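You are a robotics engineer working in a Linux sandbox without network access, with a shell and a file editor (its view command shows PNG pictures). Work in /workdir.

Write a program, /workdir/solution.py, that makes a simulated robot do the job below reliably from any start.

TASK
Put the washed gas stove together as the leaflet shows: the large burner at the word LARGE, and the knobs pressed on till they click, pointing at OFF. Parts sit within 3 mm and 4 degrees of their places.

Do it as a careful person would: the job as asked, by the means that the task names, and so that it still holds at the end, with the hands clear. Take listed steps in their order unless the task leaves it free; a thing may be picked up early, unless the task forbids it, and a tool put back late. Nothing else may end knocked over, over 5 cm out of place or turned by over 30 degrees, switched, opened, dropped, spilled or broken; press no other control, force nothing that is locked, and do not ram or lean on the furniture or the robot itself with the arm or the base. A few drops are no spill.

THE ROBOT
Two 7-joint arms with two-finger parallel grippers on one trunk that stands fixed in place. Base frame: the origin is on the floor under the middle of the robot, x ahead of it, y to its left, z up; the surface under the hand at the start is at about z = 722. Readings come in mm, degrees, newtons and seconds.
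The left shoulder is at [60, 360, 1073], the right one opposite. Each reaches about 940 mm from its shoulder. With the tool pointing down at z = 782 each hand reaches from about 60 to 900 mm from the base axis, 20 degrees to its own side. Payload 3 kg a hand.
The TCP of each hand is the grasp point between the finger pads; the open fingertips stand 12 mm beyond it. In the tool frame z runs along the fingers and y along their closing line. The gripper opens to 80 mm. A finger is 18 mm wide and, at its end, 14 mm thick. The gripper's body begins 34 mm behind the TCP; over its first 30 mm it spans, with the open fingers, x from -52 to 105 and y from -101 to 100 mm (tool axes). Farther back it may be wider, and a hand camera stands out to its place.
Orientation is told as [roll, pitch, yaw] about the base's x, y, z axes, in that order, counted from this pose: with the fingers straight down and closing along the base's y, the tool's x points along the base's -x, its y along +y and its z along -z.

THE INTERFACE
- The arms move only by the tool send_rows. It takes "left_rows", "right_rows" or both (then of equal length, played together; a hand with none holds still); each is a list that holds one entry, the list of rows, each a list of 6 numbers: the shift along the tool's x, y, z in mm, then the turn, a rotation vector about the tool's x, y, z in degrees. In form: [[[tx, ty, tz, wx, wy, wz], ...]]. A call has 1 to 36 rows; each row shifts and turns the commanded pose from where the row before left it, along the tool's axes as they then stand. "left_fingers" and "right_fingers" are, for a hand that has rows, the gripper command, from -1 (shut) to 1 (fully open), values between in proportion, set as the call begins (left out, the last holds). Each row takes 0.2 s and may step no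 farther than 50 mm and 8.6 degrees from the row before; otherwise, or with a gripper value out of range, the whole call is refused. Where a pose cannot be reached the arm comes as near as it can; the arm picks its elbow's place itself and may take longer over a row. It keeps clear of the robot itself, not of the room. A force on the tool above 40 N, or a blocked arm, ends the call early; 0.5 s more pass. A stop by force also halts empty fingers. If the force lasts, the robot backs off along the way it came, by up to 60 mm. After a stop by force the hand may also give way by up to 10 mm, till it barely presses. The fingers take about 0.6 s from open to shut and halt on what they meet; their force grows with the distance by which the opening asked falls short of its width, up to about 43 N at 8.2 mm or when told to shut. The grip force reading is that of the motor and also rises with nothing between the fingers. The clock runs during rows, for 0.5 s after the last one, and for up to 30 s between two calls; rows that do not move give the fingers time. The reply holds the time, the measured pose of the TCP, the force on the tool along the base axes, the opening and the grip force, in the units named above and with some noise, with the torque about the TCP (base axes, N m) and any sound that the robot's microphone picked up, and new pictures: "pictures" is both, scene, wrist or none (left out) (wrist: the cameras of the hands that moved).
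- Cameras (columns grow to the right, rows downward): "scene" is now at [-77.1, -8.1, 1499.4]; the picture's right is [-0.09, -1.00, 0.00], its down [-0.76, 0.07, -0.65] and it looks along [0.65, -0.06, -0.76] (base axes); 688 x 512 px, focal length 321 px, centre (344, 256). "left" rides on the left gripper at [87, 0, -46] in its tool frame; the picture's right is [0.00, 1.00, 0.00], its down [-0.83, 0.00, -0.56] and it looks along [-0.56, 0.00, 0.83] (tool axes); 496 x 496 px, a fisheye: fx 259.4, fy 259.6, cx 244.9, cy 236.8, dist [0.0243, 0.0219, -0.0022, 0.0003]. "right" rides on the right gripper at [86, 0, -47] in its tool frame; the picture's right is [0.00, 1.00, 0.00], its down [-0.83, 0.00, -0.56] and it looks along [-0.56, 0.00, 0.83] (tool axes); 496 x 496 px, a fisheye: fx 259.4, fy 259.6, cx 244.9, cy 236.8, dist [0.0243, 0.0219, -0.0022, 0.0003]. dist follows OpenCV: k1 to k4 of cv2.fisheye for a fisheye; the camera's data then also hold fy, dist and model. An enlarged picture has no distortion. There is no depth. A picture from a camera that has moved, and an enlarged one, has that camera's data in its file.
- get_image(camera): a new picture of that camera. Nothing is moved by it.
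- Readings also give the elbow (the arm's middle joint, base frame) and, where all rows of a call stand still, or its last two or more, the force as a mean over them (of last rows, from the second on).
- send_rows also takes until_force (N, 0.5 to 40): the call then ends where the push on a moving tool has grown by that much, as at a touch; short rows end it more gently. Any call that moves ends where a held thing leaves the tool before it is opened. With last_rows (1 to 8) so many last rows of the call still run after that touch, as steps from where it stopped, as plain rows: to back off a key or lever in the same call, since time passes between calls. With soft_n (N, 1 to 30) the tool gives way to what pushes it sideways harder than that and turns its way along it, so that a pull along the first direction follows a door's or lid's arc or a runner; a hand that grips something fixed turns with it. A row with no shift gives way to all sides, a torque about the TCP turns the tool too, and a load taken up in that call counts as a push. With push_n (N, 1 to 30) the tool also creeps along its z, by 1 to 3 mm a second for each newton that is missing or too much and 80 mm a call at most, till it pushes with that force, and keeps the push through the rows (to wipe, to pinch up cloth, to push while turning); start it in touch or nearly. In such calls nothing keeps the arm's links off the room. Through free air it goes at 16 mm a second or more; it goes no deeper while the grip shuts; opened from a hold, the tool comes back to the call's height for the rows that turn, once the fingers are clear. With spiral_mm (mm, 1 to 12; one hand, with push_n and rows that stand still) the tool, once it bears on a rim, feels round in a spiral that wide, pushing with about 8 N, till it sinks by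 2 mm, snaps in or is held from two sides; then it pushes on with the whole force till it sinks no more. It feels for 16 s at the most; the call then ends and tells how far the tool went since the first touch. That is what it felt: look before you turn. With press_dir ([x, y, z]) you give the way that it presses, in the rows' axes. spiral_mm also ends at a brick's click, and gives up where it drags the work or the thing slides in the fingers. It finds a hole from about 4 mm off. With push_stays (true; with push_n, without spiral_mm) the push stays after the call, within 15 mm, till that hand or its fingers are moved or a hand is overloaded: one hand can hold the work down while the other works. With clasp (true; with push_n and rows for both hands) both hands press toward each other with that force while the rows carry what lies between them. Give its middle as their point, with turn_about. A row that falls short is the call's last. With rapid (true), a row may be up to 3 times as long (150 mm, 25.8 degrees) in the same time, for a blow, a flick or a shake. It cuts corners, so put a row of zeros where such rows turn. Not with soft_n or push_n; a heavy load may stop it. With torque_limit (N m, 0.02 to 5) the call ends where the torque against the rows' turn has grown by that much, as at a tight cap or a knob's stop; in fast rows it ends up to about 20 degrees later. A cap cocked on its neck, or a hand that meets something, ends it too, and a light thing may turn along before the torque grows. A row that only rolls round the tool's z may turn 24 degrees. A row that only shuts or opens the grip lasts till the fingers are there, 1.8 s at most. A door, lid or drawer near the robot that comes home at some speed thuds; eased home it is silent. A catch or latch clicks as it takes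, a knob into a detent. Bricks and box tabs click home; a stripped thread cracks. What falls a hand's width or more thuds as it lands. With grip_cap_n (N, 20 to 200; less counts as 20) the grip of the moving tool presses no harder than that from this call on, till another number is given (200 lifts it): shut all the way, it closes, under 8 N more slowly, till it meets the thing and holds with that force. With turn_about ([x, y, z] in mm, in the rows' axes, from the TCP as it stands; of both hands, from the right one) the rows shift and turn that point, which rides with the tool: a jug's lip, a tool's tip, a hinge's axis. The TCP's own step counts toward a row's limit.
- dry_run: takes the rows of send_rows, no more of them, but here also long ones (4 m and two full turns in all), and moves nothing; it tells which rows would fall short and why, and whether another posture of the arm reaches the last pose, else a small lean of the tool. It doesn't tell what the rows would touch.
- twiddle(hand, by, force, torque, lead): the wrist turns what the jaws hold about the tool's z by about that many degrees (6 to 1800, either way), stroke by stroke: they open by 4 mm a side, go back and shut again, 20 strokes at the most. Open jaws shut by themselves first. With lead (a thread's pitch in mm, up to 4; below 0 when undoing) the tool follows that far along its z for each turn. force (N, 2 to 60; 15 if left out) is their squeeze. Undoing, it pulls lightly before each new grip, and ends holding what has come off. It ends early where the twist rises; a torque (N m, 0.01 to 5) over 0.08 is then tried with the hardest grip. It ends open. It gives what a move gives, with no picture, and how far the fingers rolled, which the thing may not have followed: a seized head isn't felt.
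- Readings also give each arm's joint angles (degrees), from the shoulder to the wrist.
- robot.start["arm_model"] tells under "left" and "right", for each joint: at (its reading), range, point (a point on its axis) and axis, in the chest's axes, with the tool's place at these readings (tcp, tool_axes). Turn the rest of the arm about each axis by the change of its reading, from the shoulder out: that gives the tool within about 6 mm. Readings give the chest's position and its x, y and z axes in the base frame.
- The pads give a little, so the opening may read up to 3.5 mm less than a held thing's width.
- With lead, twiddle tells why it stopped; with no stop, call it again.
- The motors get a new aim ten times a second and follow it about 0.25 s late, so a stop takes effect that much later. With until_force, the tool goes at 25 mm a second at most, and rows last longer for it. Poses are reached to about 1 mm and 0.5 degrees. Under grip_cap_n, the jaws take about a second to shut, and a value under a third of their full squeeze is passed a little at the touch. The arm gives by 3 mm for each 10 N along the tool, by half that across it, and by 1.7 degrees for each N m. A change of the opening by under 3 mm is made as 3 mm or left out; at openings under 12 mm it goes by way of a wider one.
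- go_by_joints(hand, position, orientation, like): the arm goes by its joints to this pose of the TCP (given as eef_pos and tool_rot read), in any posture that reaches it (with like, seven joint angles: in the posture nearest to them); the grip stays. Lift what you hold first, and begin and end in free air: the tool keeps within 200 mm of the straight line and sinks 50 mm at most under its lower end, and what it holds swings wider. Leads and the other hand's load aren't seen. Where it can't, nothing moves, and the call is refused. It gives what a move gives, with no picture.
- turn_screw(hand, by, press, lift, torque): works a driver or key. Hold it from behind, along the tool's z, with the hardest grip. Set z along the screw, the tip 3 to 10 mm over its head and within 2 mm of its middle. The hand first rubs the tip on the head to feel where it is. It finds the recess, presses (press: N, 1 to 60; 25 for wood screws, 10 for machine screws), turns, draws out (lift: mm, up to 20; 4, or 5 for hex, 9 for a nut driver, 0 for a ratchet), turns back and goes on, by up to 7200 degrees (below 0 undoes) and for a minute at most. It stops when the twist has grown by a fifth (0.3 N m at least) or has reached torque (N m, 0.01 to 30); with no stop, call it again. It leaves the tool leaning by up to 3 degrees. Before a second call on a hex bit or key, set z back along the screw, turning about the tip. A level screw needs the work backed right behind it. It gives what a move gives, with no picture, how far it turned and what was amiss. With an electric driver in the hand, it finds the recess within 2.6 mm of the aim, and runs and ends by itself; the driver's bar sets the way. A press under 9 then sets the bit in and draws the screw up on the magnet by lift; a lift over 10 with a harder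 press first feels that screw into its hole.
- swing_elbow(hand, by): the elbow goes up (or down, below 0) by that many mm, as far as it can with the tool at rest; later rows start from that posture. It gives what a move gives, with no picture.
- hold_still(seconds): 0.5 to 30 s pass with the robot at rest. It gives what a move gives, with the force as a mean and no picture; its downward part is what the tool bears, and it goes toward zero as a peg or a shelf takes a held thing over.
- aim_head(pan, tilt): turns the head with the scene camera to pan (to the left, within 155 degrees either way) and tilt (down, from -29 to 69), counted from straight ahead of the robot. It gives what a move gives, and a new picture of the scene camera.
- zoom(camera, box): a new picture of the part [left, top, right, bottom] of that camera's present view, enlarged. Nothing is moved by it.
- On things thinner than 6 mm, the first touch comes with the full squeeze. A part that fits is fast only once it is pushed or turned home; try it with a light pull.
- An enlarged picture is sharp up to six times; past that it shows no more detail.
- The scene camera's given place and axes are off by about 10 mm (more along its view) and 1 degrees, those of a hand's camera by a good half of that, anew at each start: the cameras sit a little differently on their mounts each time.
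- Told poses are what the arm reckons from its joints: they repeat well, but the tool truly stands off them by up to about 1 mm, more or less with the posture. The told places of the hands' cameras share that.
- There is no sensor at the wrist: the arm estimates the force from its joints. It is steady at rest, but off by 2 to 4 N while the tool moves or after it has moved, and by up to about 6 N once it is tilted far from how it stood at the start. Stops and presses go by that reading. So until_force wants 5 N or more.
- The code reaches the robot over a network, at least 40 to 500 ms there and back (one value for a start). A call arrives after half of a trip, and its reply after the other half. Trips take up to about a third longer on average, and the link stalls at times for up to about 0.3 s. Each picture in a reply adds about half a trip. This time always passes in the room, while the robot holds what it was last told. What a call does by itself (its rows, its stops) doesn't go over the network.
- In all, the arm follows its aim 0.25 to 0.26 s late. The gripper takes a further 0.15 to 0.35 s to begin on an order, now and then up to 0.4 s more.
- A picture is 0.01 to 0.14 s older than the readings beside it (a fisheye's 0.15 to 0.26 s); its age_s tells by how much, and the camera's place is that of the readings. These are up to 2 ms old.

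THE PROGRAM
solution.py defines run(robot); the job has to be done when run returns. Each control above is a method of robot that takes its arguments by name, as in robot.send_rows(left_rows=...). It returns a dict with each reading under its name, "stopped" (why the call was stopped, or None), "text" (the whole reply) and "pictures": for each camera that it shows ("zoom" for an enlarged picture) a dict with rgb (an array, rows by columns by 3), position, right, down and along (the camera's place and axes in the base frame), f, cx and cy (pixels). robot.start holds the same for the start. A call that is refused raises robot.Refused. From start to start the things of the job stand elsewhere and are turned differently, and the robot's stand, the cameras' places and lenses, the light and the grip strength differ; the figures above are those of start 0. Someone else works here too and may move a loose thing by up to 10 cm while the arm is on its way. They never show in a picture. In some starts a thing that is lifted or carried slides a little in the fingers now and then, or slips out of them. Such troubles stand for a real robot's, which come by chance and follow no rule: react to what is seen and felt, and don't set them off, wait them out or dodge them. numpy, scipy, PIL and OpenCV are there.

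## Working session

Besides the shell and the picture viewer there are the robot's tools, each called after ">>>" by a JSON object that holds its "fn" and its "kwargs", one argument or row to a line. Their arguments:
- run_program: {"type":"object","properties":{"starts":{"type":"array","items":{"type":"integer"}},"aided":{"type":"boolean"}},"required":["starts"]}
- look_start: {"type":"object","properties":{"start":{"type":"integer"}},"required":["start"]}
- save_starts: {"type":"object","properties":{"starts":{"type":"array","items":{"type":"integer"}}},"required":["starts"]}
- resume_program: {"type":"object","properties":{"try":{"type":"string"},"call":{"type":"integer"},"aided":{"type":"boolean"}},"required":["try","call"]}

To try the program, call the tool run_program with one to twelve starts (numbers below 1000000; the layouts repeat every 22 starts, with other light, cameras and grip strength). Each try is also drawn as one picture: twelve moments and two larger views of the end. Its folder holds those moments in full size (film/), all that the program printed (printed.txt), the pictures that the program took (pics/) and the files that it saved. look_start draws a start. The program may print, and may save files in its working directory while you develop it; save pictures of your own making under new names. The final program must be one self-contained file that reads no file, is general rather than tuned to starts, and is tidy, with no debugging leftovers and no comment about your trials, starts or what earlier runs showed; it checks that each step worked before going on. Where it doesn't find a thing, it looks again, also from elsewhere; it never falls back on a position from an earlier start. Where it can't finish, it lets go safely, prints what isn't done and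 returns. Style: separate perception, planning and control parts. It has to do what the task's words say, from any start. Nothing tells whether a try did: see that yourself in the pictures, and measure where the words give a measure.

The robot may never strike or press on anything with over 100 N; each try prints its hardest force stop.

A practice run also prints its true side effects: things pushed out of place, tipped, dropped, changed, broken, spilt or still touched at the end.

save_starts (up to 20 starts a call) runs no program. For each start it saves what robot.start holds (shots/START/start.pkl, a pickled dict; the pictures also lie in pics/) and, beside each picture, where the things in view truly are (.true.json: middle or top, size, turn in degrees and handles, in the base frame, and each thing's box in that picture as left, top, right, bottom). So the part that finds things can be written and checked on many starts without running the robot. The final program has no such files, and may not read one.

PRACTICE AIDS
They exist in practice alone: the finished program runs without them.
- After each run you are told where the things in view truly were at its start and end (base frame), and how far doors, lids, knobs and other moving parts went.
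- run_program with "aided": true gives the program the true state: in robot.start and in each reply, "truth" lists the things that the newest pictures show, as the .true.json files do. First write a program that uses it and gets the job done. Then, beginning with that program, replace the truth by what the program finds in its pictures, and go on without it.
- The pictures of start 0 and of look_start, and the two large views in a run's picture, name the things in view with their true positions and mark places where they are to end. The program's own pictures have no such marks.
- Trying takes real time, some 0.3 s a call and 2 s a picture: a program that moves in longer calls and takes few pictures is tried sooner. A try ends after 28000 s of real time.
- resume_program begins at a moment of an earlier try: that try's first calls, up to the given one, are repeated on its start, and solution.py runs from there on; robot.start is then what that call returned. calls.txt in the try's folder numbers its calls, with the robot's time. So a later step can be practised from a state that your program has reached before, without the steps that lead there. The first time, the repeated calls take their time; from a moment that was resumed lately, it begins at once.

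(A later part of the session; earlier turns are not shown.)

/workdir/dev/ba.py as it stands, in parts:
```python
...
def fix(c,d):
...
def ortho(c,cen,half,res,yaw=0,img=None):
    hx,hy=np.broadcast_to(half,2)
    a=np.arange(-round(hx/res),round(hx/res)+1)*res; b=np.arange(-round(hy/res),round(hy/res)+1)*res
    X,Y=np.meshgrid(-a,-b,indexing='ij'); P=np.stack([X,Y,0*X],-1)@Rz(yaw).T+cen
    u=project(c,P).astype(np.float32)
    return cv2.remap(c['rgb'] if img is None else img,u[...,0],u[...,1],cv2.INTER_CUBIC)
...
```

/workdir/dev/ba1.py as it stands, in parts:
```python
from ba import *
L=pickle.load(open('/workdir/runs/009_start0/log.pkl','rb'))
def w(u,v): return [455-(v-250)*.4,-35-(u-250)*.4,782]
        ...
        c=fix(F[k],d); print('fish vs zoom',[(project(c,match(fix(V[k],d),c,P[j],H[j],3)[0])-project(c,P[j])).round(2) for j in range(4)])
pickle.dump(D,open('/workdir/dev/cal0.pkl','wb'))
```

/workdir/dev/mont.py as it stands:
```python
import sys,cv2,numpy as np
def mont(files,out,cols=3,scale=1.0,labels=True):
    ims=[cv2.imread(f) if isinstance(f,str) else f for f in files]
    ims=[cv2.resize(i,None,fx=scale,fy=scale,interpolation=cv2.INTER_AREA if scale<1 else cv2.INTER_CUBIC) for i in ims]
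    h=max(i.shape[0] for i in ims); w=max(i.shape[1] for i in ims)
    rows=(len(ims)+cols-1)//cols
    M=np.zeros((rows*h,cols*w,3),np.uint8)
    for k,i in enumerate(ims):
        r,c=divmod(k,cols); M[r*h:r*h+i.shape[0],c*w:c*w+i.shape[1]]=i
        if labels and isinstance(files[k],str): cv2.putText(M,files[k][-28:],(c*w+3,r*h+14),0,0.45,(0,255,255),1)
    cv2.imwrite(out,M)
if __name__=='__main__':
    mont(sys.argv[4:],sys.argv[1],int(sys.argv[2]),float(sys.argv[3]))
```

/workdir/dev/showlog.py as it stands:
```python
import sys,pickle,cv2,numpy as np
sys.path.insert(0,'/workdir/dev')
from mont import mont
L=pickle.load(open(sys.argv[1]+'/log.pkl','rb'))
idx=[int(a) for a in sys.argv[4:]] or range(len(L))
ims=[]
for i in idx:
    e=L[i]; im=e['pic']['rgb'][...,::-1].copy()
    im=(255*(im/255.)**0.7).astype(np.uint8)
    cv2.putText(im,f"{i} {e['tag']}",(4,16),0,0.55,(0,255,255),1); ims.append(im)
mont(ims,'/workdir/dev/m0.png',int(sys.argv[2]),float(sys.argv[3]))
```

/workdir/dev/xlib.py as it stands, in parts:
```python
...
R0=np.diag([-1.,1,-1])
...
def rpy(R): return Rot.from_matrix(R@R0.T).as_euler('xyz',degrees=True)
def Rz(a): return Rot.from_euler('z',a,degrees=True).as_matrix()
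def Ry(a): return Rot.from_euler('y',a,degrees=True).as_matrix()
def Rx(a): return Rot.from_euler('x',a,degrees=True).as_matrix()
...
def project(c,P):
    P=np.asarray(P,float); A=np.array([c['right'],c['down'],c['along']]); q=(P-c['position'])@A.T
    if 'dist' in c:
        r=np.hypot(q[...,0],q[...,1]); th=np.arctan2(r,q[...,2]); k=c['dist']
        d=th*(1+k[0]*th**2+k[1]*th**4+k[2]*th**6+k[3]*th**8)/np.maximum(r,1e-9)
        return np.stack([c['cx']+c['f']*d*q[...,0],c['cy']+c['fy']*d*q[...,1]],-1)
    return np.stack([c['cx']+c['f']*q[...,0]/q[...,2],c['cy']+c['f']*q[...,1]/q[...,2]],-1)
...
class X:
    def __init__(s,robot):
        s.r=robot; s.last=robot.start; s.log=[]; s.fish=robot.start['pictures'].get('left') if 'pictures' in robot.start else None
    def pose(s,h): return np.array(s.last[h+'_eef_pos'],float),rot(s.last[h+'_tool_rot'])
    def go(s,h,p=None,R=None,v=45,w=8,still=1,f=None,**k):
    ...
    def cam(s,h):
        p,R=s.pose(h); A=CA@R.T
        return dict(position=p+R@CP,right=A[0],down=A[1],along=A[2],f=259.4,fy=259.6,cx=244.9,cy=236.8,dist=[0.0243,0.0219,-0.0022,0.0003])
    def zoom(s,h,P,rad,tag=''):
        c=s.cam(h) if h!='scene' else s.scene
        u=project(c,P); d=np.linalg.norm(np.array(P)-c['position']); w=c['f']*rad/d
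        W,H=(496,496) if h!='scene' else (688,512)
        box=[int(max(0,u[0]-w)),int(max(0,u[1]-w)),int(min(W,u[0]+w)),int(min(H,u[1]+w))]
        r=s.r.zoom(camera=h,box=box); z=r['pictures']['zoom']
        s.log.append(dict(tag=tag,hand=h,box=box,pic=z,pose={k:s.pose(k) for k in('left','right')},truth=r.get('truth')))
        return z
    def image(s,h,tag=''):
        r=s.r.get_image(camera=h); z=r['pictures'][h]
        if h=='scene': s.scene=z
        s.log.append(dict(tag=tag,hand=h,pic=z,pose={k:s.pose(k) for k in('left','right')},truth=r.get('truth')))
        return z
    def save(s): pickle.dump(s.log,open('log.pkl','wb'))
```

```bash
cd /workdir/dev; cat > t.py <<'E'
from ba import *
from mont import mont
L=pickle.load(open('/workdir/runs/009_start0/log.pkl','rb')); D=pickle.load(open('cal0.pkl','rb'))
st=pickle.load(open('/workdir/shots/0/start.pkl','rb'))
ims=[]
for n,h,c in [('start','right',st['pictures']['right'])]+[(i,L[i]['hand'],L[i]['pic']) for i in (1,21,23,27,28,29,30,33,36,56,68)]:
    im=ortho(fix(c,D[h]),np.array([440,-40,794.3]),90,0.5)[...,::-1].copy()
    for p in([434.653,22.774],[437.228,-42.016],[439.783,-107.083]): cv2.circle(im,(int(180-(p[1]+40)*2),int(180-(p[0]-440)*2)),3,(0,255,0),-1)
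    cv2.putText(im,f'{n} {h}',(4,16),0,.5,(0,255,255)); ims.append(im)
mont(ims,'m0.png',4)
for i in range(20,37): print(i,L[i]['tag'],L[i]['pose']['left'][0],rpy(L[i]['pose']['left'][1]),L[i]['pose']['right'][0])
E
python3 t.py
```

```text
20 cal [454.3  50.8 981.2] [  0.    0.3 -89.9] [ 399.9 -560.1 1049.9]
21 calf [454.3  50.8 981.2] [  0.    0.3 -89.9] [ 399.9 -560.1 1049.9]
22 socket [546.2 150.9 925. ] [0.2 0.1 0.2] [ 399.8 -560.  1050. ]
23 corner [546.2 150.9 925. ] [0.2 0.1 0.2] [ 399.8 -560.  1050. ]
24 socket [545.9 204.2 885. ] [  0.    0.  -90.3] [ 399.8 -560.  1050. ]
25 socket [615.4  10.8 886.1] [  0.2  -0.2 -89.7] [ 400.  -560.2 1050. ]
26 socket [616.2 -44.8 924.2] [ 0.1  0.  -0.1] [ 400.  -560.2 1049.9]
27 spindle [389.9 -39.8 851. ] [-0.  -0.1 -0.1] [ 400.  -560.2 1049.8]
28 spindle [409.8 -19.5 849.1] [ -0.1   0.1 -90. ] [ 400.1 -560.2 1049.8]
29 spindle [430.3 -40.2 849.1] [  0.3   0.  179.9] [ 400.  -560.2 1049.8]
30 spindle [409.8 -99.5 866.3] [ -0.3  20.  -90. ] [ 399.9 -560.3 1049.9]
31 over [ 650.5  100.1 1001.6] [0.3 0.1 0.2] [ 400.1 -560.1 1049.8]
32 back [ 650.5  100.1 1001.6] [0.3 0.1 0.2] [ 400.1 -560.1 1049.8]
33 over [349.6 100.5 898.3] [-0.3 -0.3  0.1] [ 400.1 -560.2 1049.8]
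34 front [349.6 100.5 898.3] [-0.3 -0.3  0.1] [ 400.1 -560.2 1049.8]
35 cal [ 402.4  559.5 1051.5] [ 0.   0.  -0.2] [431.3 -34.4 925.9]
36 calf [ 402.4  559.5 1051.5] [ 0.   0.  -0.2] [431.3 -34.4 925.9]
```

View /workdir/dev/m0.png

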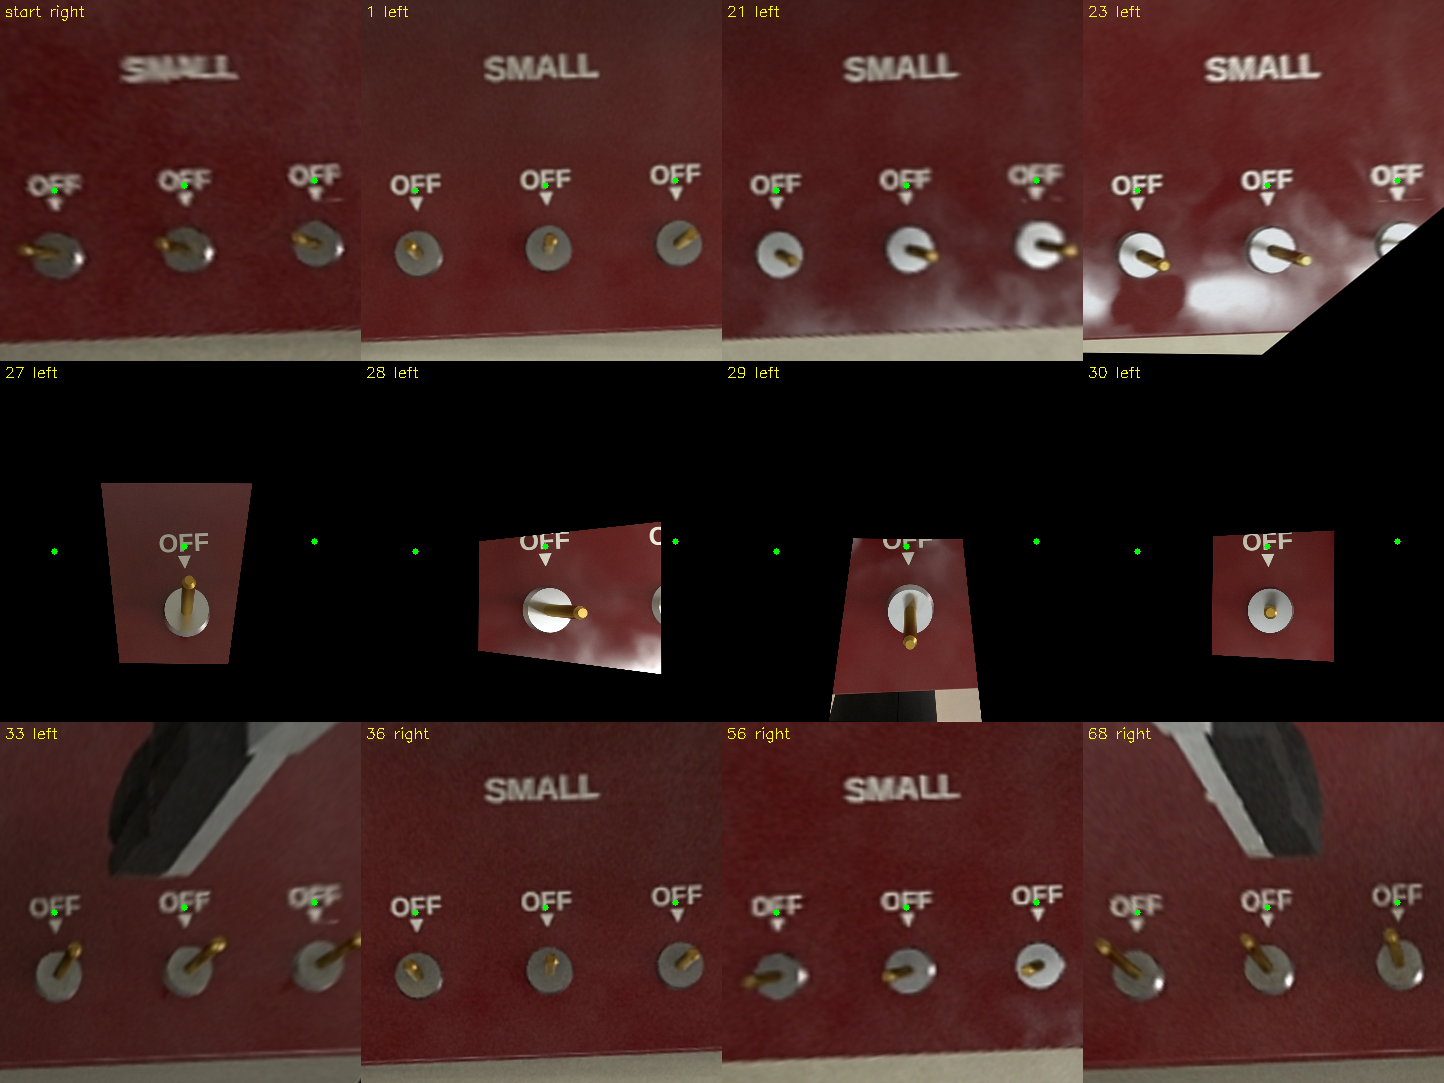

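```bash
cd /workdir/dev; cat > t.py <<'E'
from ba import *
from mont import mont
L=pickle.load(open('/workdir/runs/009_start0/log.pkl','rb')); D=pickle.load(open('cal0.pkl','rb'))
st=pickle.load(open('/workdir/shots/0/start.pkl','rb'))
yaw=2.26
O=np.array([437.228,-42.016,794.3])
def grid(im,cen,half,res,step=50):
    for a in range(-1000,1000,step):
        v=int(round((half[0]-(a-cen[0]))/res)); u=int(round((half[1]-(a-cen[1]))/res))
        cv2.line(im,(0,v),(8,v),(0,255,0)); cv2.putText(im,str(a),(10,v+4),0,.35,(0,255,0)); cv2.line(im,(u,0),(u,8),(0,255,0)); cv2.putText(im,str(a),(u-10,20),0,.35,(0,255,0))
        for b in range(-1000,1000,step): cv2.circle(im,(int(round((half[1]-(b-cen[1]))/res)),v),1,(0,255,0),-1)
    return im
ims=[]
for h,c,z in [('left',L[3]['pic'],0),('right',st['pictures']['right'],0),('left',st['pictures']['left'],-72),('right',L[66]['pic'],-72)]:
    cen=np.array([150 if z==0 else 420,0,z]); half=(230,340)
    ims.append(grid(ortho(fix(c,D[h]),O+Rz(yaw)@cen,half,1,yaw)[...,::-1].copy(),cen,half,1))
mont(ims,'m0.png',2)
E
python3 t.py
```

```text
(no output)
```

View /workdir/dev/m0.png

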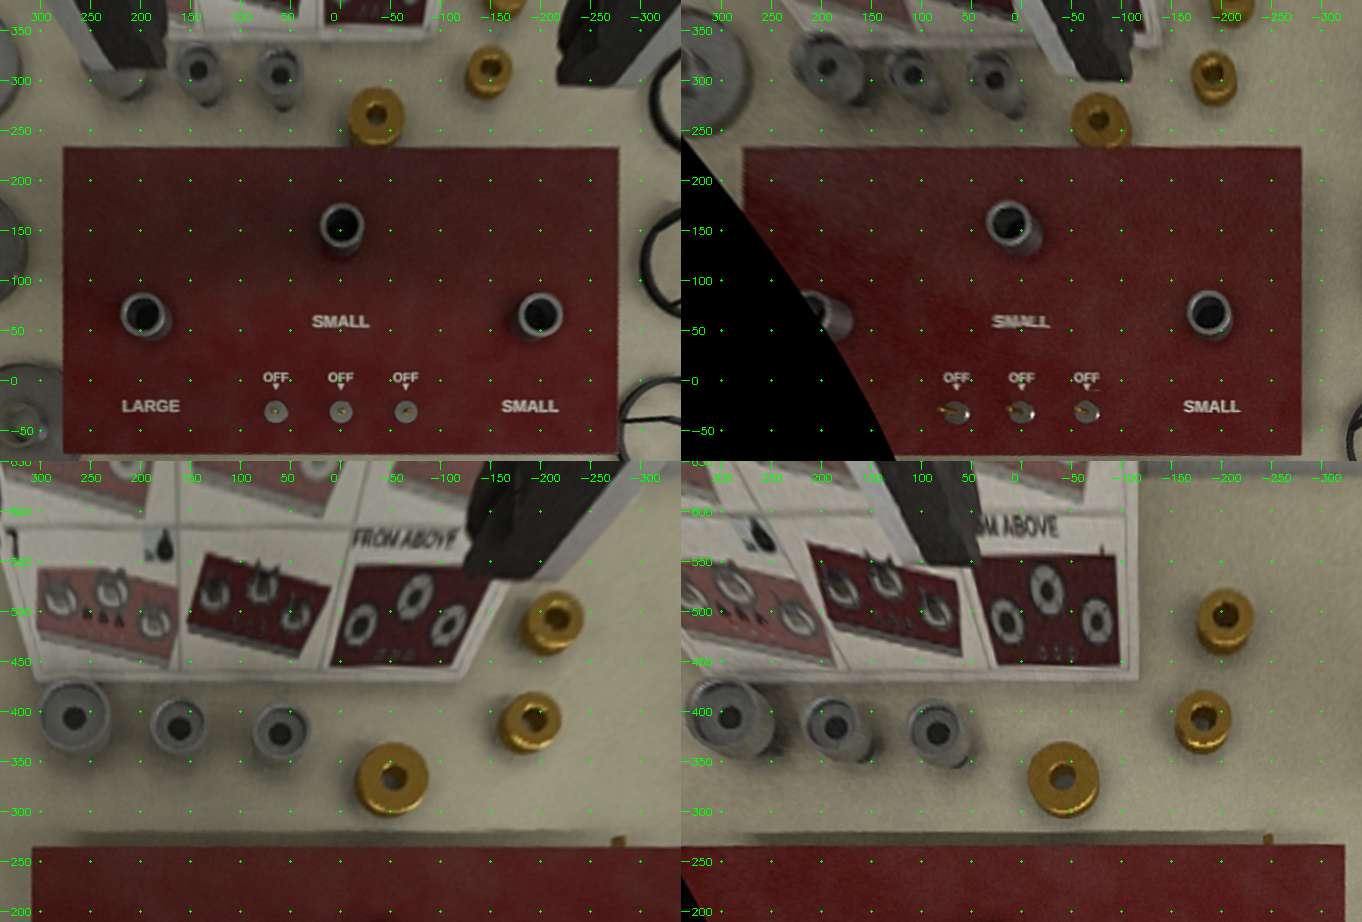

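```bash
cd /workdir; cat > dev/e3.py <<'E'
def run(robot):
    x=X(robot)
    def show(h,o,s,P,z,yaw,tag,f0=1):
        R=Rz(yaw)@R0
        x.go(h,[*P,930],R,f=f0); x.go(h,[*P,z+25],R); x.go(h,[*P,z],R,v=6,still=2,until_force=10)
        x.go(h,still=5,f=-1); r0=x.last
        x.go(h,[*P,z+40],R,v=15,still=3); x.zoom(h,[*P,z+35],50 if 'pan' not in tag and 'sup' not in tag else 110,tag+' own'); x.image(h,tag+' ownf')
        r=x.last; print(tag,'open',r0[h+'_opening'],r[h+'_opening'],r[h+'_gripper_force'],r0[h+'_wrist_force'],r[h+'_wrist_force'],r[h+'_wrist_torque'])
        x.go(h,[*P,950],R)
        c=x.cam(o)['position']; Q=c+[0,s*280,0]
        x.go(h,Q+[0,0,8],R0,still=3); x.zoom(o,Q-[0,0,20*('sup' in tag)],45 if 'pan' not in tag and 'sup' not in tag else 85 if 'pan' in tag else 125,tag+' side')
        x.go(h,Q+[0,0,8],Rx(-s*40)@R0,still=3); x.zoom(o,Q,45 if 'pan' not in tag and 'sup' not in tag else 85 if 'pan' in tag else 125,tag+' under')
        x.go(h,[*P,950],R); x.go(h,[*P,z+20],R); x.go(h,[*P,z+0.5],R,v=5,until_force=8); x.go(h,f=f0,still=4); x.go(h,[*P,930],R)
    x.go('left',[450,450,1000],R0)
    x.go('right',[450,-100,1080],Rz(90)@Ry(-56)@R0)
    show('left','right',1,[591,419],722+17,0,'pan')
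    show('left','right',1,[529,562],722+16,0,'Lcap')
    show('left','right',1,[626,600],722+16,0,'scap')
    show('left','right',1,[799,230],722+31,-90,'Lbase')
    show('left','right',1,[793,132],722+31,-90,'sbase')
    x.go('right',[450,-450,1000],R0)
    x.go('left',[450,100,1080],Rz(-90)@Ry(-56)@R0)
    show('right','left',-1,[763,-74],722+16,55,'Lring')
    show('right','left',-1,[824,-206],722+16,0,'sring')
    show('right','left',-1,[364,-636],722+29,-6,'knob',0)
    a=np.radians(-11.5); show('right','left',-1,[400+48*np.cos(a),-453+48*np.sin(a)],722+57,-11.5,'sup',0)
    x.save()
E
cat dev/xlib.py dev/e3.py | sed 's/^        print(h,.t.,s.last/        0 and print(h,"t",s.last/' > solution.py
```

```text
(no output)
```

>>> {"fn": "run_program", "kwargs": {
  "starts": [0],
  "aided": true
}}

```text
start 0: the program ran to its end; ended at 276 s after 157 calls; force stops 0; side effects: none; picture: runs/010_start0/film.png
truly, at the start (base frame, mm): drip pan middle [380.0, 336.0, 729.0], turned -90.0 degrees; large burner base middle [799.0, 230.0, 738.0], turned -93.0 degrees; large flame ring middle [763.0, -74.0, 730.0], turned 156.0 degrees; large burner cap middle [529.0, 562.0, 730.0], turned 88.0 degrees; pan support middle [400.0, -453.0, 753.0], turned -147.0 degrees; drip pan middle [591.0, 419.0, 729.0], turned -179.0 degrees; small burner base middle [793.0, 132.0, 738.0], turned -97.0 degrees; small flame ring middle [824.0, -206.0, 730.0], turned -114.0 degrees; small burner cap middle [436.0, 478.0, 730.0], turned -20.0 degrees; pan support middle [611.0, -476.0, 753.0], turned -78.0 degrees; drip pan middle [814.0, 434.0, 729.0], turned 16.0 degrees; small burner base middle [792.0, 39.0, 738.0], turned -96.0 degrees; small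 flame ring middle [921.0, -224.0, 730.0], turned -14.0 degrees; small burner cap middle [626.0, 600.0, 730.0], turned -106.0 degrees; pan support middle [810.0, -479.0, 753.0], turned -154.0 degrees; stove knob middle [364.0, -636.0, 736.0], turned -96.0 degrees
truly, at the end (base frame, mm): drip pan middle [380.0, 336.0, 729.0], turned -90.0 degrees; large burner base middle [830.0, 230.0, 739.0], turned -81.0 degrees; large flame ring middle [764.0, -74.0, 730.0], turned 156.0 degrees; large burner cap middle [529.0, 562.0, 730.0], turned 88.0 degrees; pan support middle [418.0, -549.0, 753.0], turned -145.0 degrees; drip pan middle [592.0, 419.0, 729.0], turned -179.0 degrees; small burner base middle [792.0, 133.0, 739.0], turned -97.0 degrees; small flame ring middle [824.0, -206.0, 730.0], turned -114.0 degrees; small burner cap middle [436.0, 478.0, 730.0], turned -20.0 degrees; pan support middle [611.0, -476.0, 753.0], turned -78.0 degrees; drip pan middle [814.0, 434.0, 729.0], turned 16.0 degrees; small burner base middle [792.0, 39.0, 738.0], turned -96.0 degrees; small flame ring middle [921.0, -224.0, 730.0], turned -14.0 degrees; small burner cap middle [626.0, 600.0, 730.0], turned -106.0 degrees; pan support middle [810.0, -479.0, 753.0], turned -154.0 degrees; stove knob middle [364.0, -635.0, 736.0], turned -96.0 degrees
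pan open 51.8 51.8 42.8 [-0.8, -1.3, 0.6] [-1.1, -0.6, -2.8] [0.01, 0.01, 0.13]
Lcap open 59.1 59.1 42.7 [-1.7, -2.7, 1.2] [-0.4, -2.2, -2.7] [0.09, -0.09, -0.08]
scap open 44.7 44.7 42.3 [-1.9, -0.9, 1.0] [-0.6, -1.9, -1.3] [0.13, -0.14, -0.08]
STOP stopped in row 4 (left hand): the force on the tool changed by as much as was asked; the commanded pose now lies on the row's line, as far along as the tool got
   >> stopped in row 4 (left hand): the force on the tool changed by as much as was asked; the commanded pose now lies on the row's line, as far along as the tool got
Lbase open 5.3 5.3 43.4 [-0.7, -0.4, -1.2] [-1.1, -1.9, -2.2] [0.19, -0.08, -0.06]
STOP stopped in row 5 (left hand): the force on the tool changed by as much as was asked; the commanded pose now lies on the row's line, as far along as the tool got
   >> stopped in row 5 (left hand): the force on the tool changed by as much as was asked; the commanded pose now lies on the row's line, as far along as the tool got
sbase open 53.4 53.4 42.6 [-0.6, 0.6, 1.6] [0.6, 0.3, -0.6] [-0.04, 0.22, -0.14]
STOP stopped in row 5 (right hand): the force on the tool changed by as much as was asked; the commanded pose now lies on the row's line, as far along as the tool got
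   >> stopped in row 5 (right hand): the force on the tool changed by as much as was asked; the commanded pose now lies on the row's line, as far along as the tool got
Lring open 67.3 67.3 42.6 [-0.7, -0.8, 0.3] [-0.7, -0.6, -2.2] [0.14, -0.34, -0.12]
STOP stopped in row 5 (right hand): the force on the tool changed by as much as was asked; the commanded pose now lies on the row's line, as far along as the tool got
   >> stopped in row 5 (right hand): the force on the tool changed by as much as was asked; the commanded pose now lies on the row's line, as far along as the tool got
sring open 52.7 52.7 43.2 [-1.0, 0.9, 1.2] [-0.9, -0.3, -0.7] [0.13, -0.29, -0.03]
knob open 11.2 11.2 42.6 [-1.4, -0.3, 1.8] [-1.8, 2.3, -0.2] [-0.36, -0.35, -0.12]
sup open 0.0 0.0 31.6 [-0.5, 0.6, -0.3] [-0.2, 0.4, 1.2] [0.0, -0.2, -0.1]
```

```bash
cd /workdir; python3 dev/showlog.py runs/010_start0 4 0.75 2 3 6 7 18 19 22 23 30 31 0 16 20 4 28 13
```

```text
(no output)
```

View /workdir/dev/m0.png

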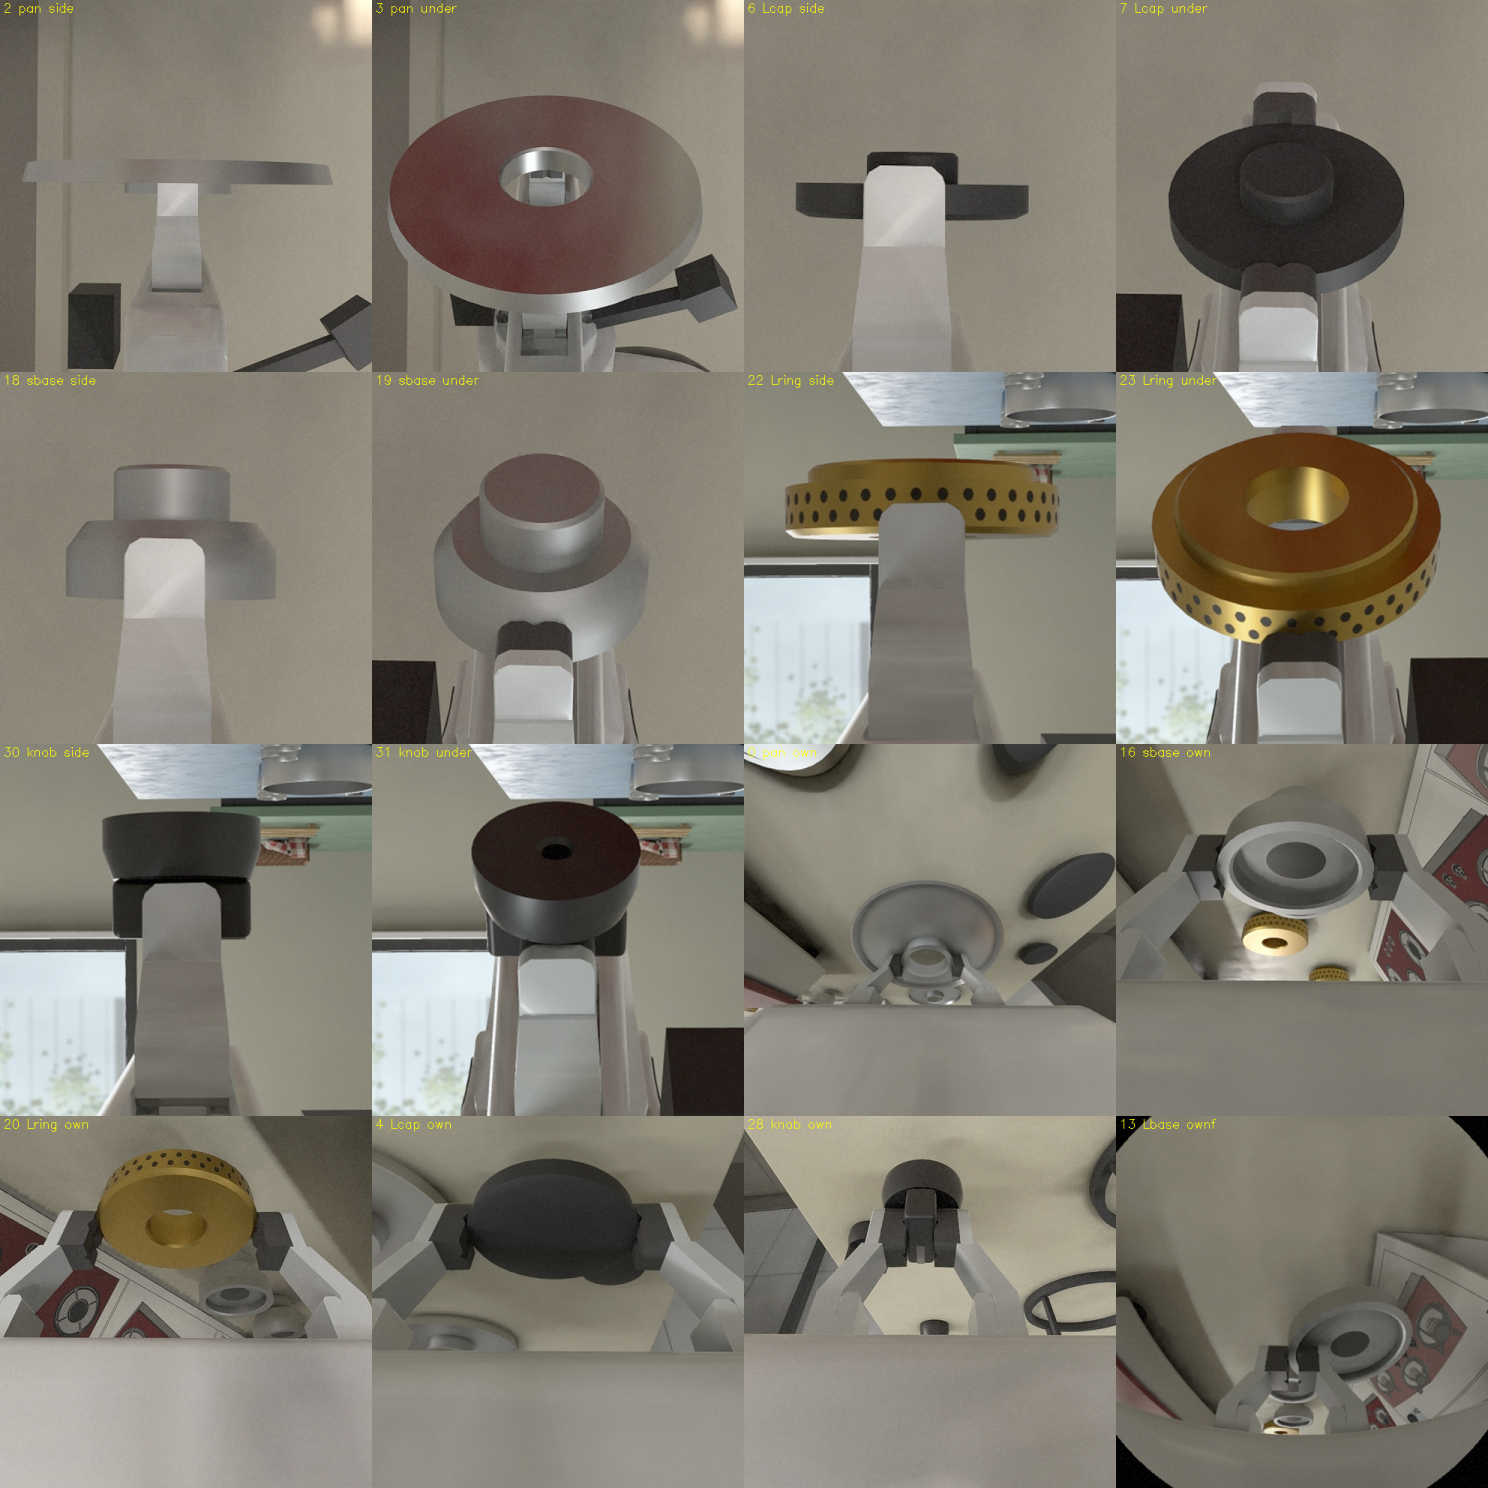

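```bash
cd /workdir/dev; cat > t.py <<'E'
from ba import *
from mont import mont
L=pickle.load(open('/workdir/runs/010_start0/log.pkl','rb')); D=pickle.load(open('cal0.pkl','rb'))
ims=[]
for i,zt,x0,x1 in ((6,16,-36,36),(10,16,-36,36),(18,31,-36,36),(30,29,-36,36),(22,16,-36,36),(26,16,-36,36),(2,17,-80,-8),(2,17,8,80)):
    e=L[i]; h=e['hand']; o='left' if h=='right' else 'right'; c=fix(e['pic'],D[h]); p=e['pose'][o][0]
    res=.1; xs=np.arange(x0,x1,res); zs=np.arange(36 if zt>20 else 21,-3,-res)
    X,Z=np.meshgrid(xs,zs); P=np.stack([X+p[0],0*X+p[1],Z+p[2]-zt],-1); u=project(c,P).astype(np.float32)
    im=cv2.remap(c['rgb'],u[...,0],u[...,1],cv2.INTER_CUBIC)[...,::-1]; im=(255*(im/255.)**.6).astype(np.uint8)
    for a in range(-80,81,5):
        for b in range(0,40,5): cv2.circle(im,(int((a-x0)/res),int((zs[0]-b)/res)),1,(0,255,0),-1)
        cv2.putText(im,str(a),(int((a-x0)/res)-8,12),0,.4,(0,255,0))
    for b in range(0,40,5): cv2.putText(im,str(b),(0,int((zs[0]-b)/res)+4),0,.4,(0,255,255))
    ims.append(im); print(e['tag'],c['position']-p+[0,0,zt])
cv2.imwrite('m0.png',np.vstack([np.hstack(ims[k:k+2]) for k in range(0,8,2)]))
E
python3 t.py
```

```text
Lcap side [  -4.887 -292.91     8.516]
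scap side [  -3.284 -292.812    9.516]
sbase side [  -3.581 -292.213   22.717]
knob side [  4.622 281.652  29.394]
Lring side [  5.022 282.65   16.694]
sring side [  4.821 283.452  16.394]
pan side [  -2.687 -294.41     9.716]
pan side [  -2.687 -294.41     9.716]
```

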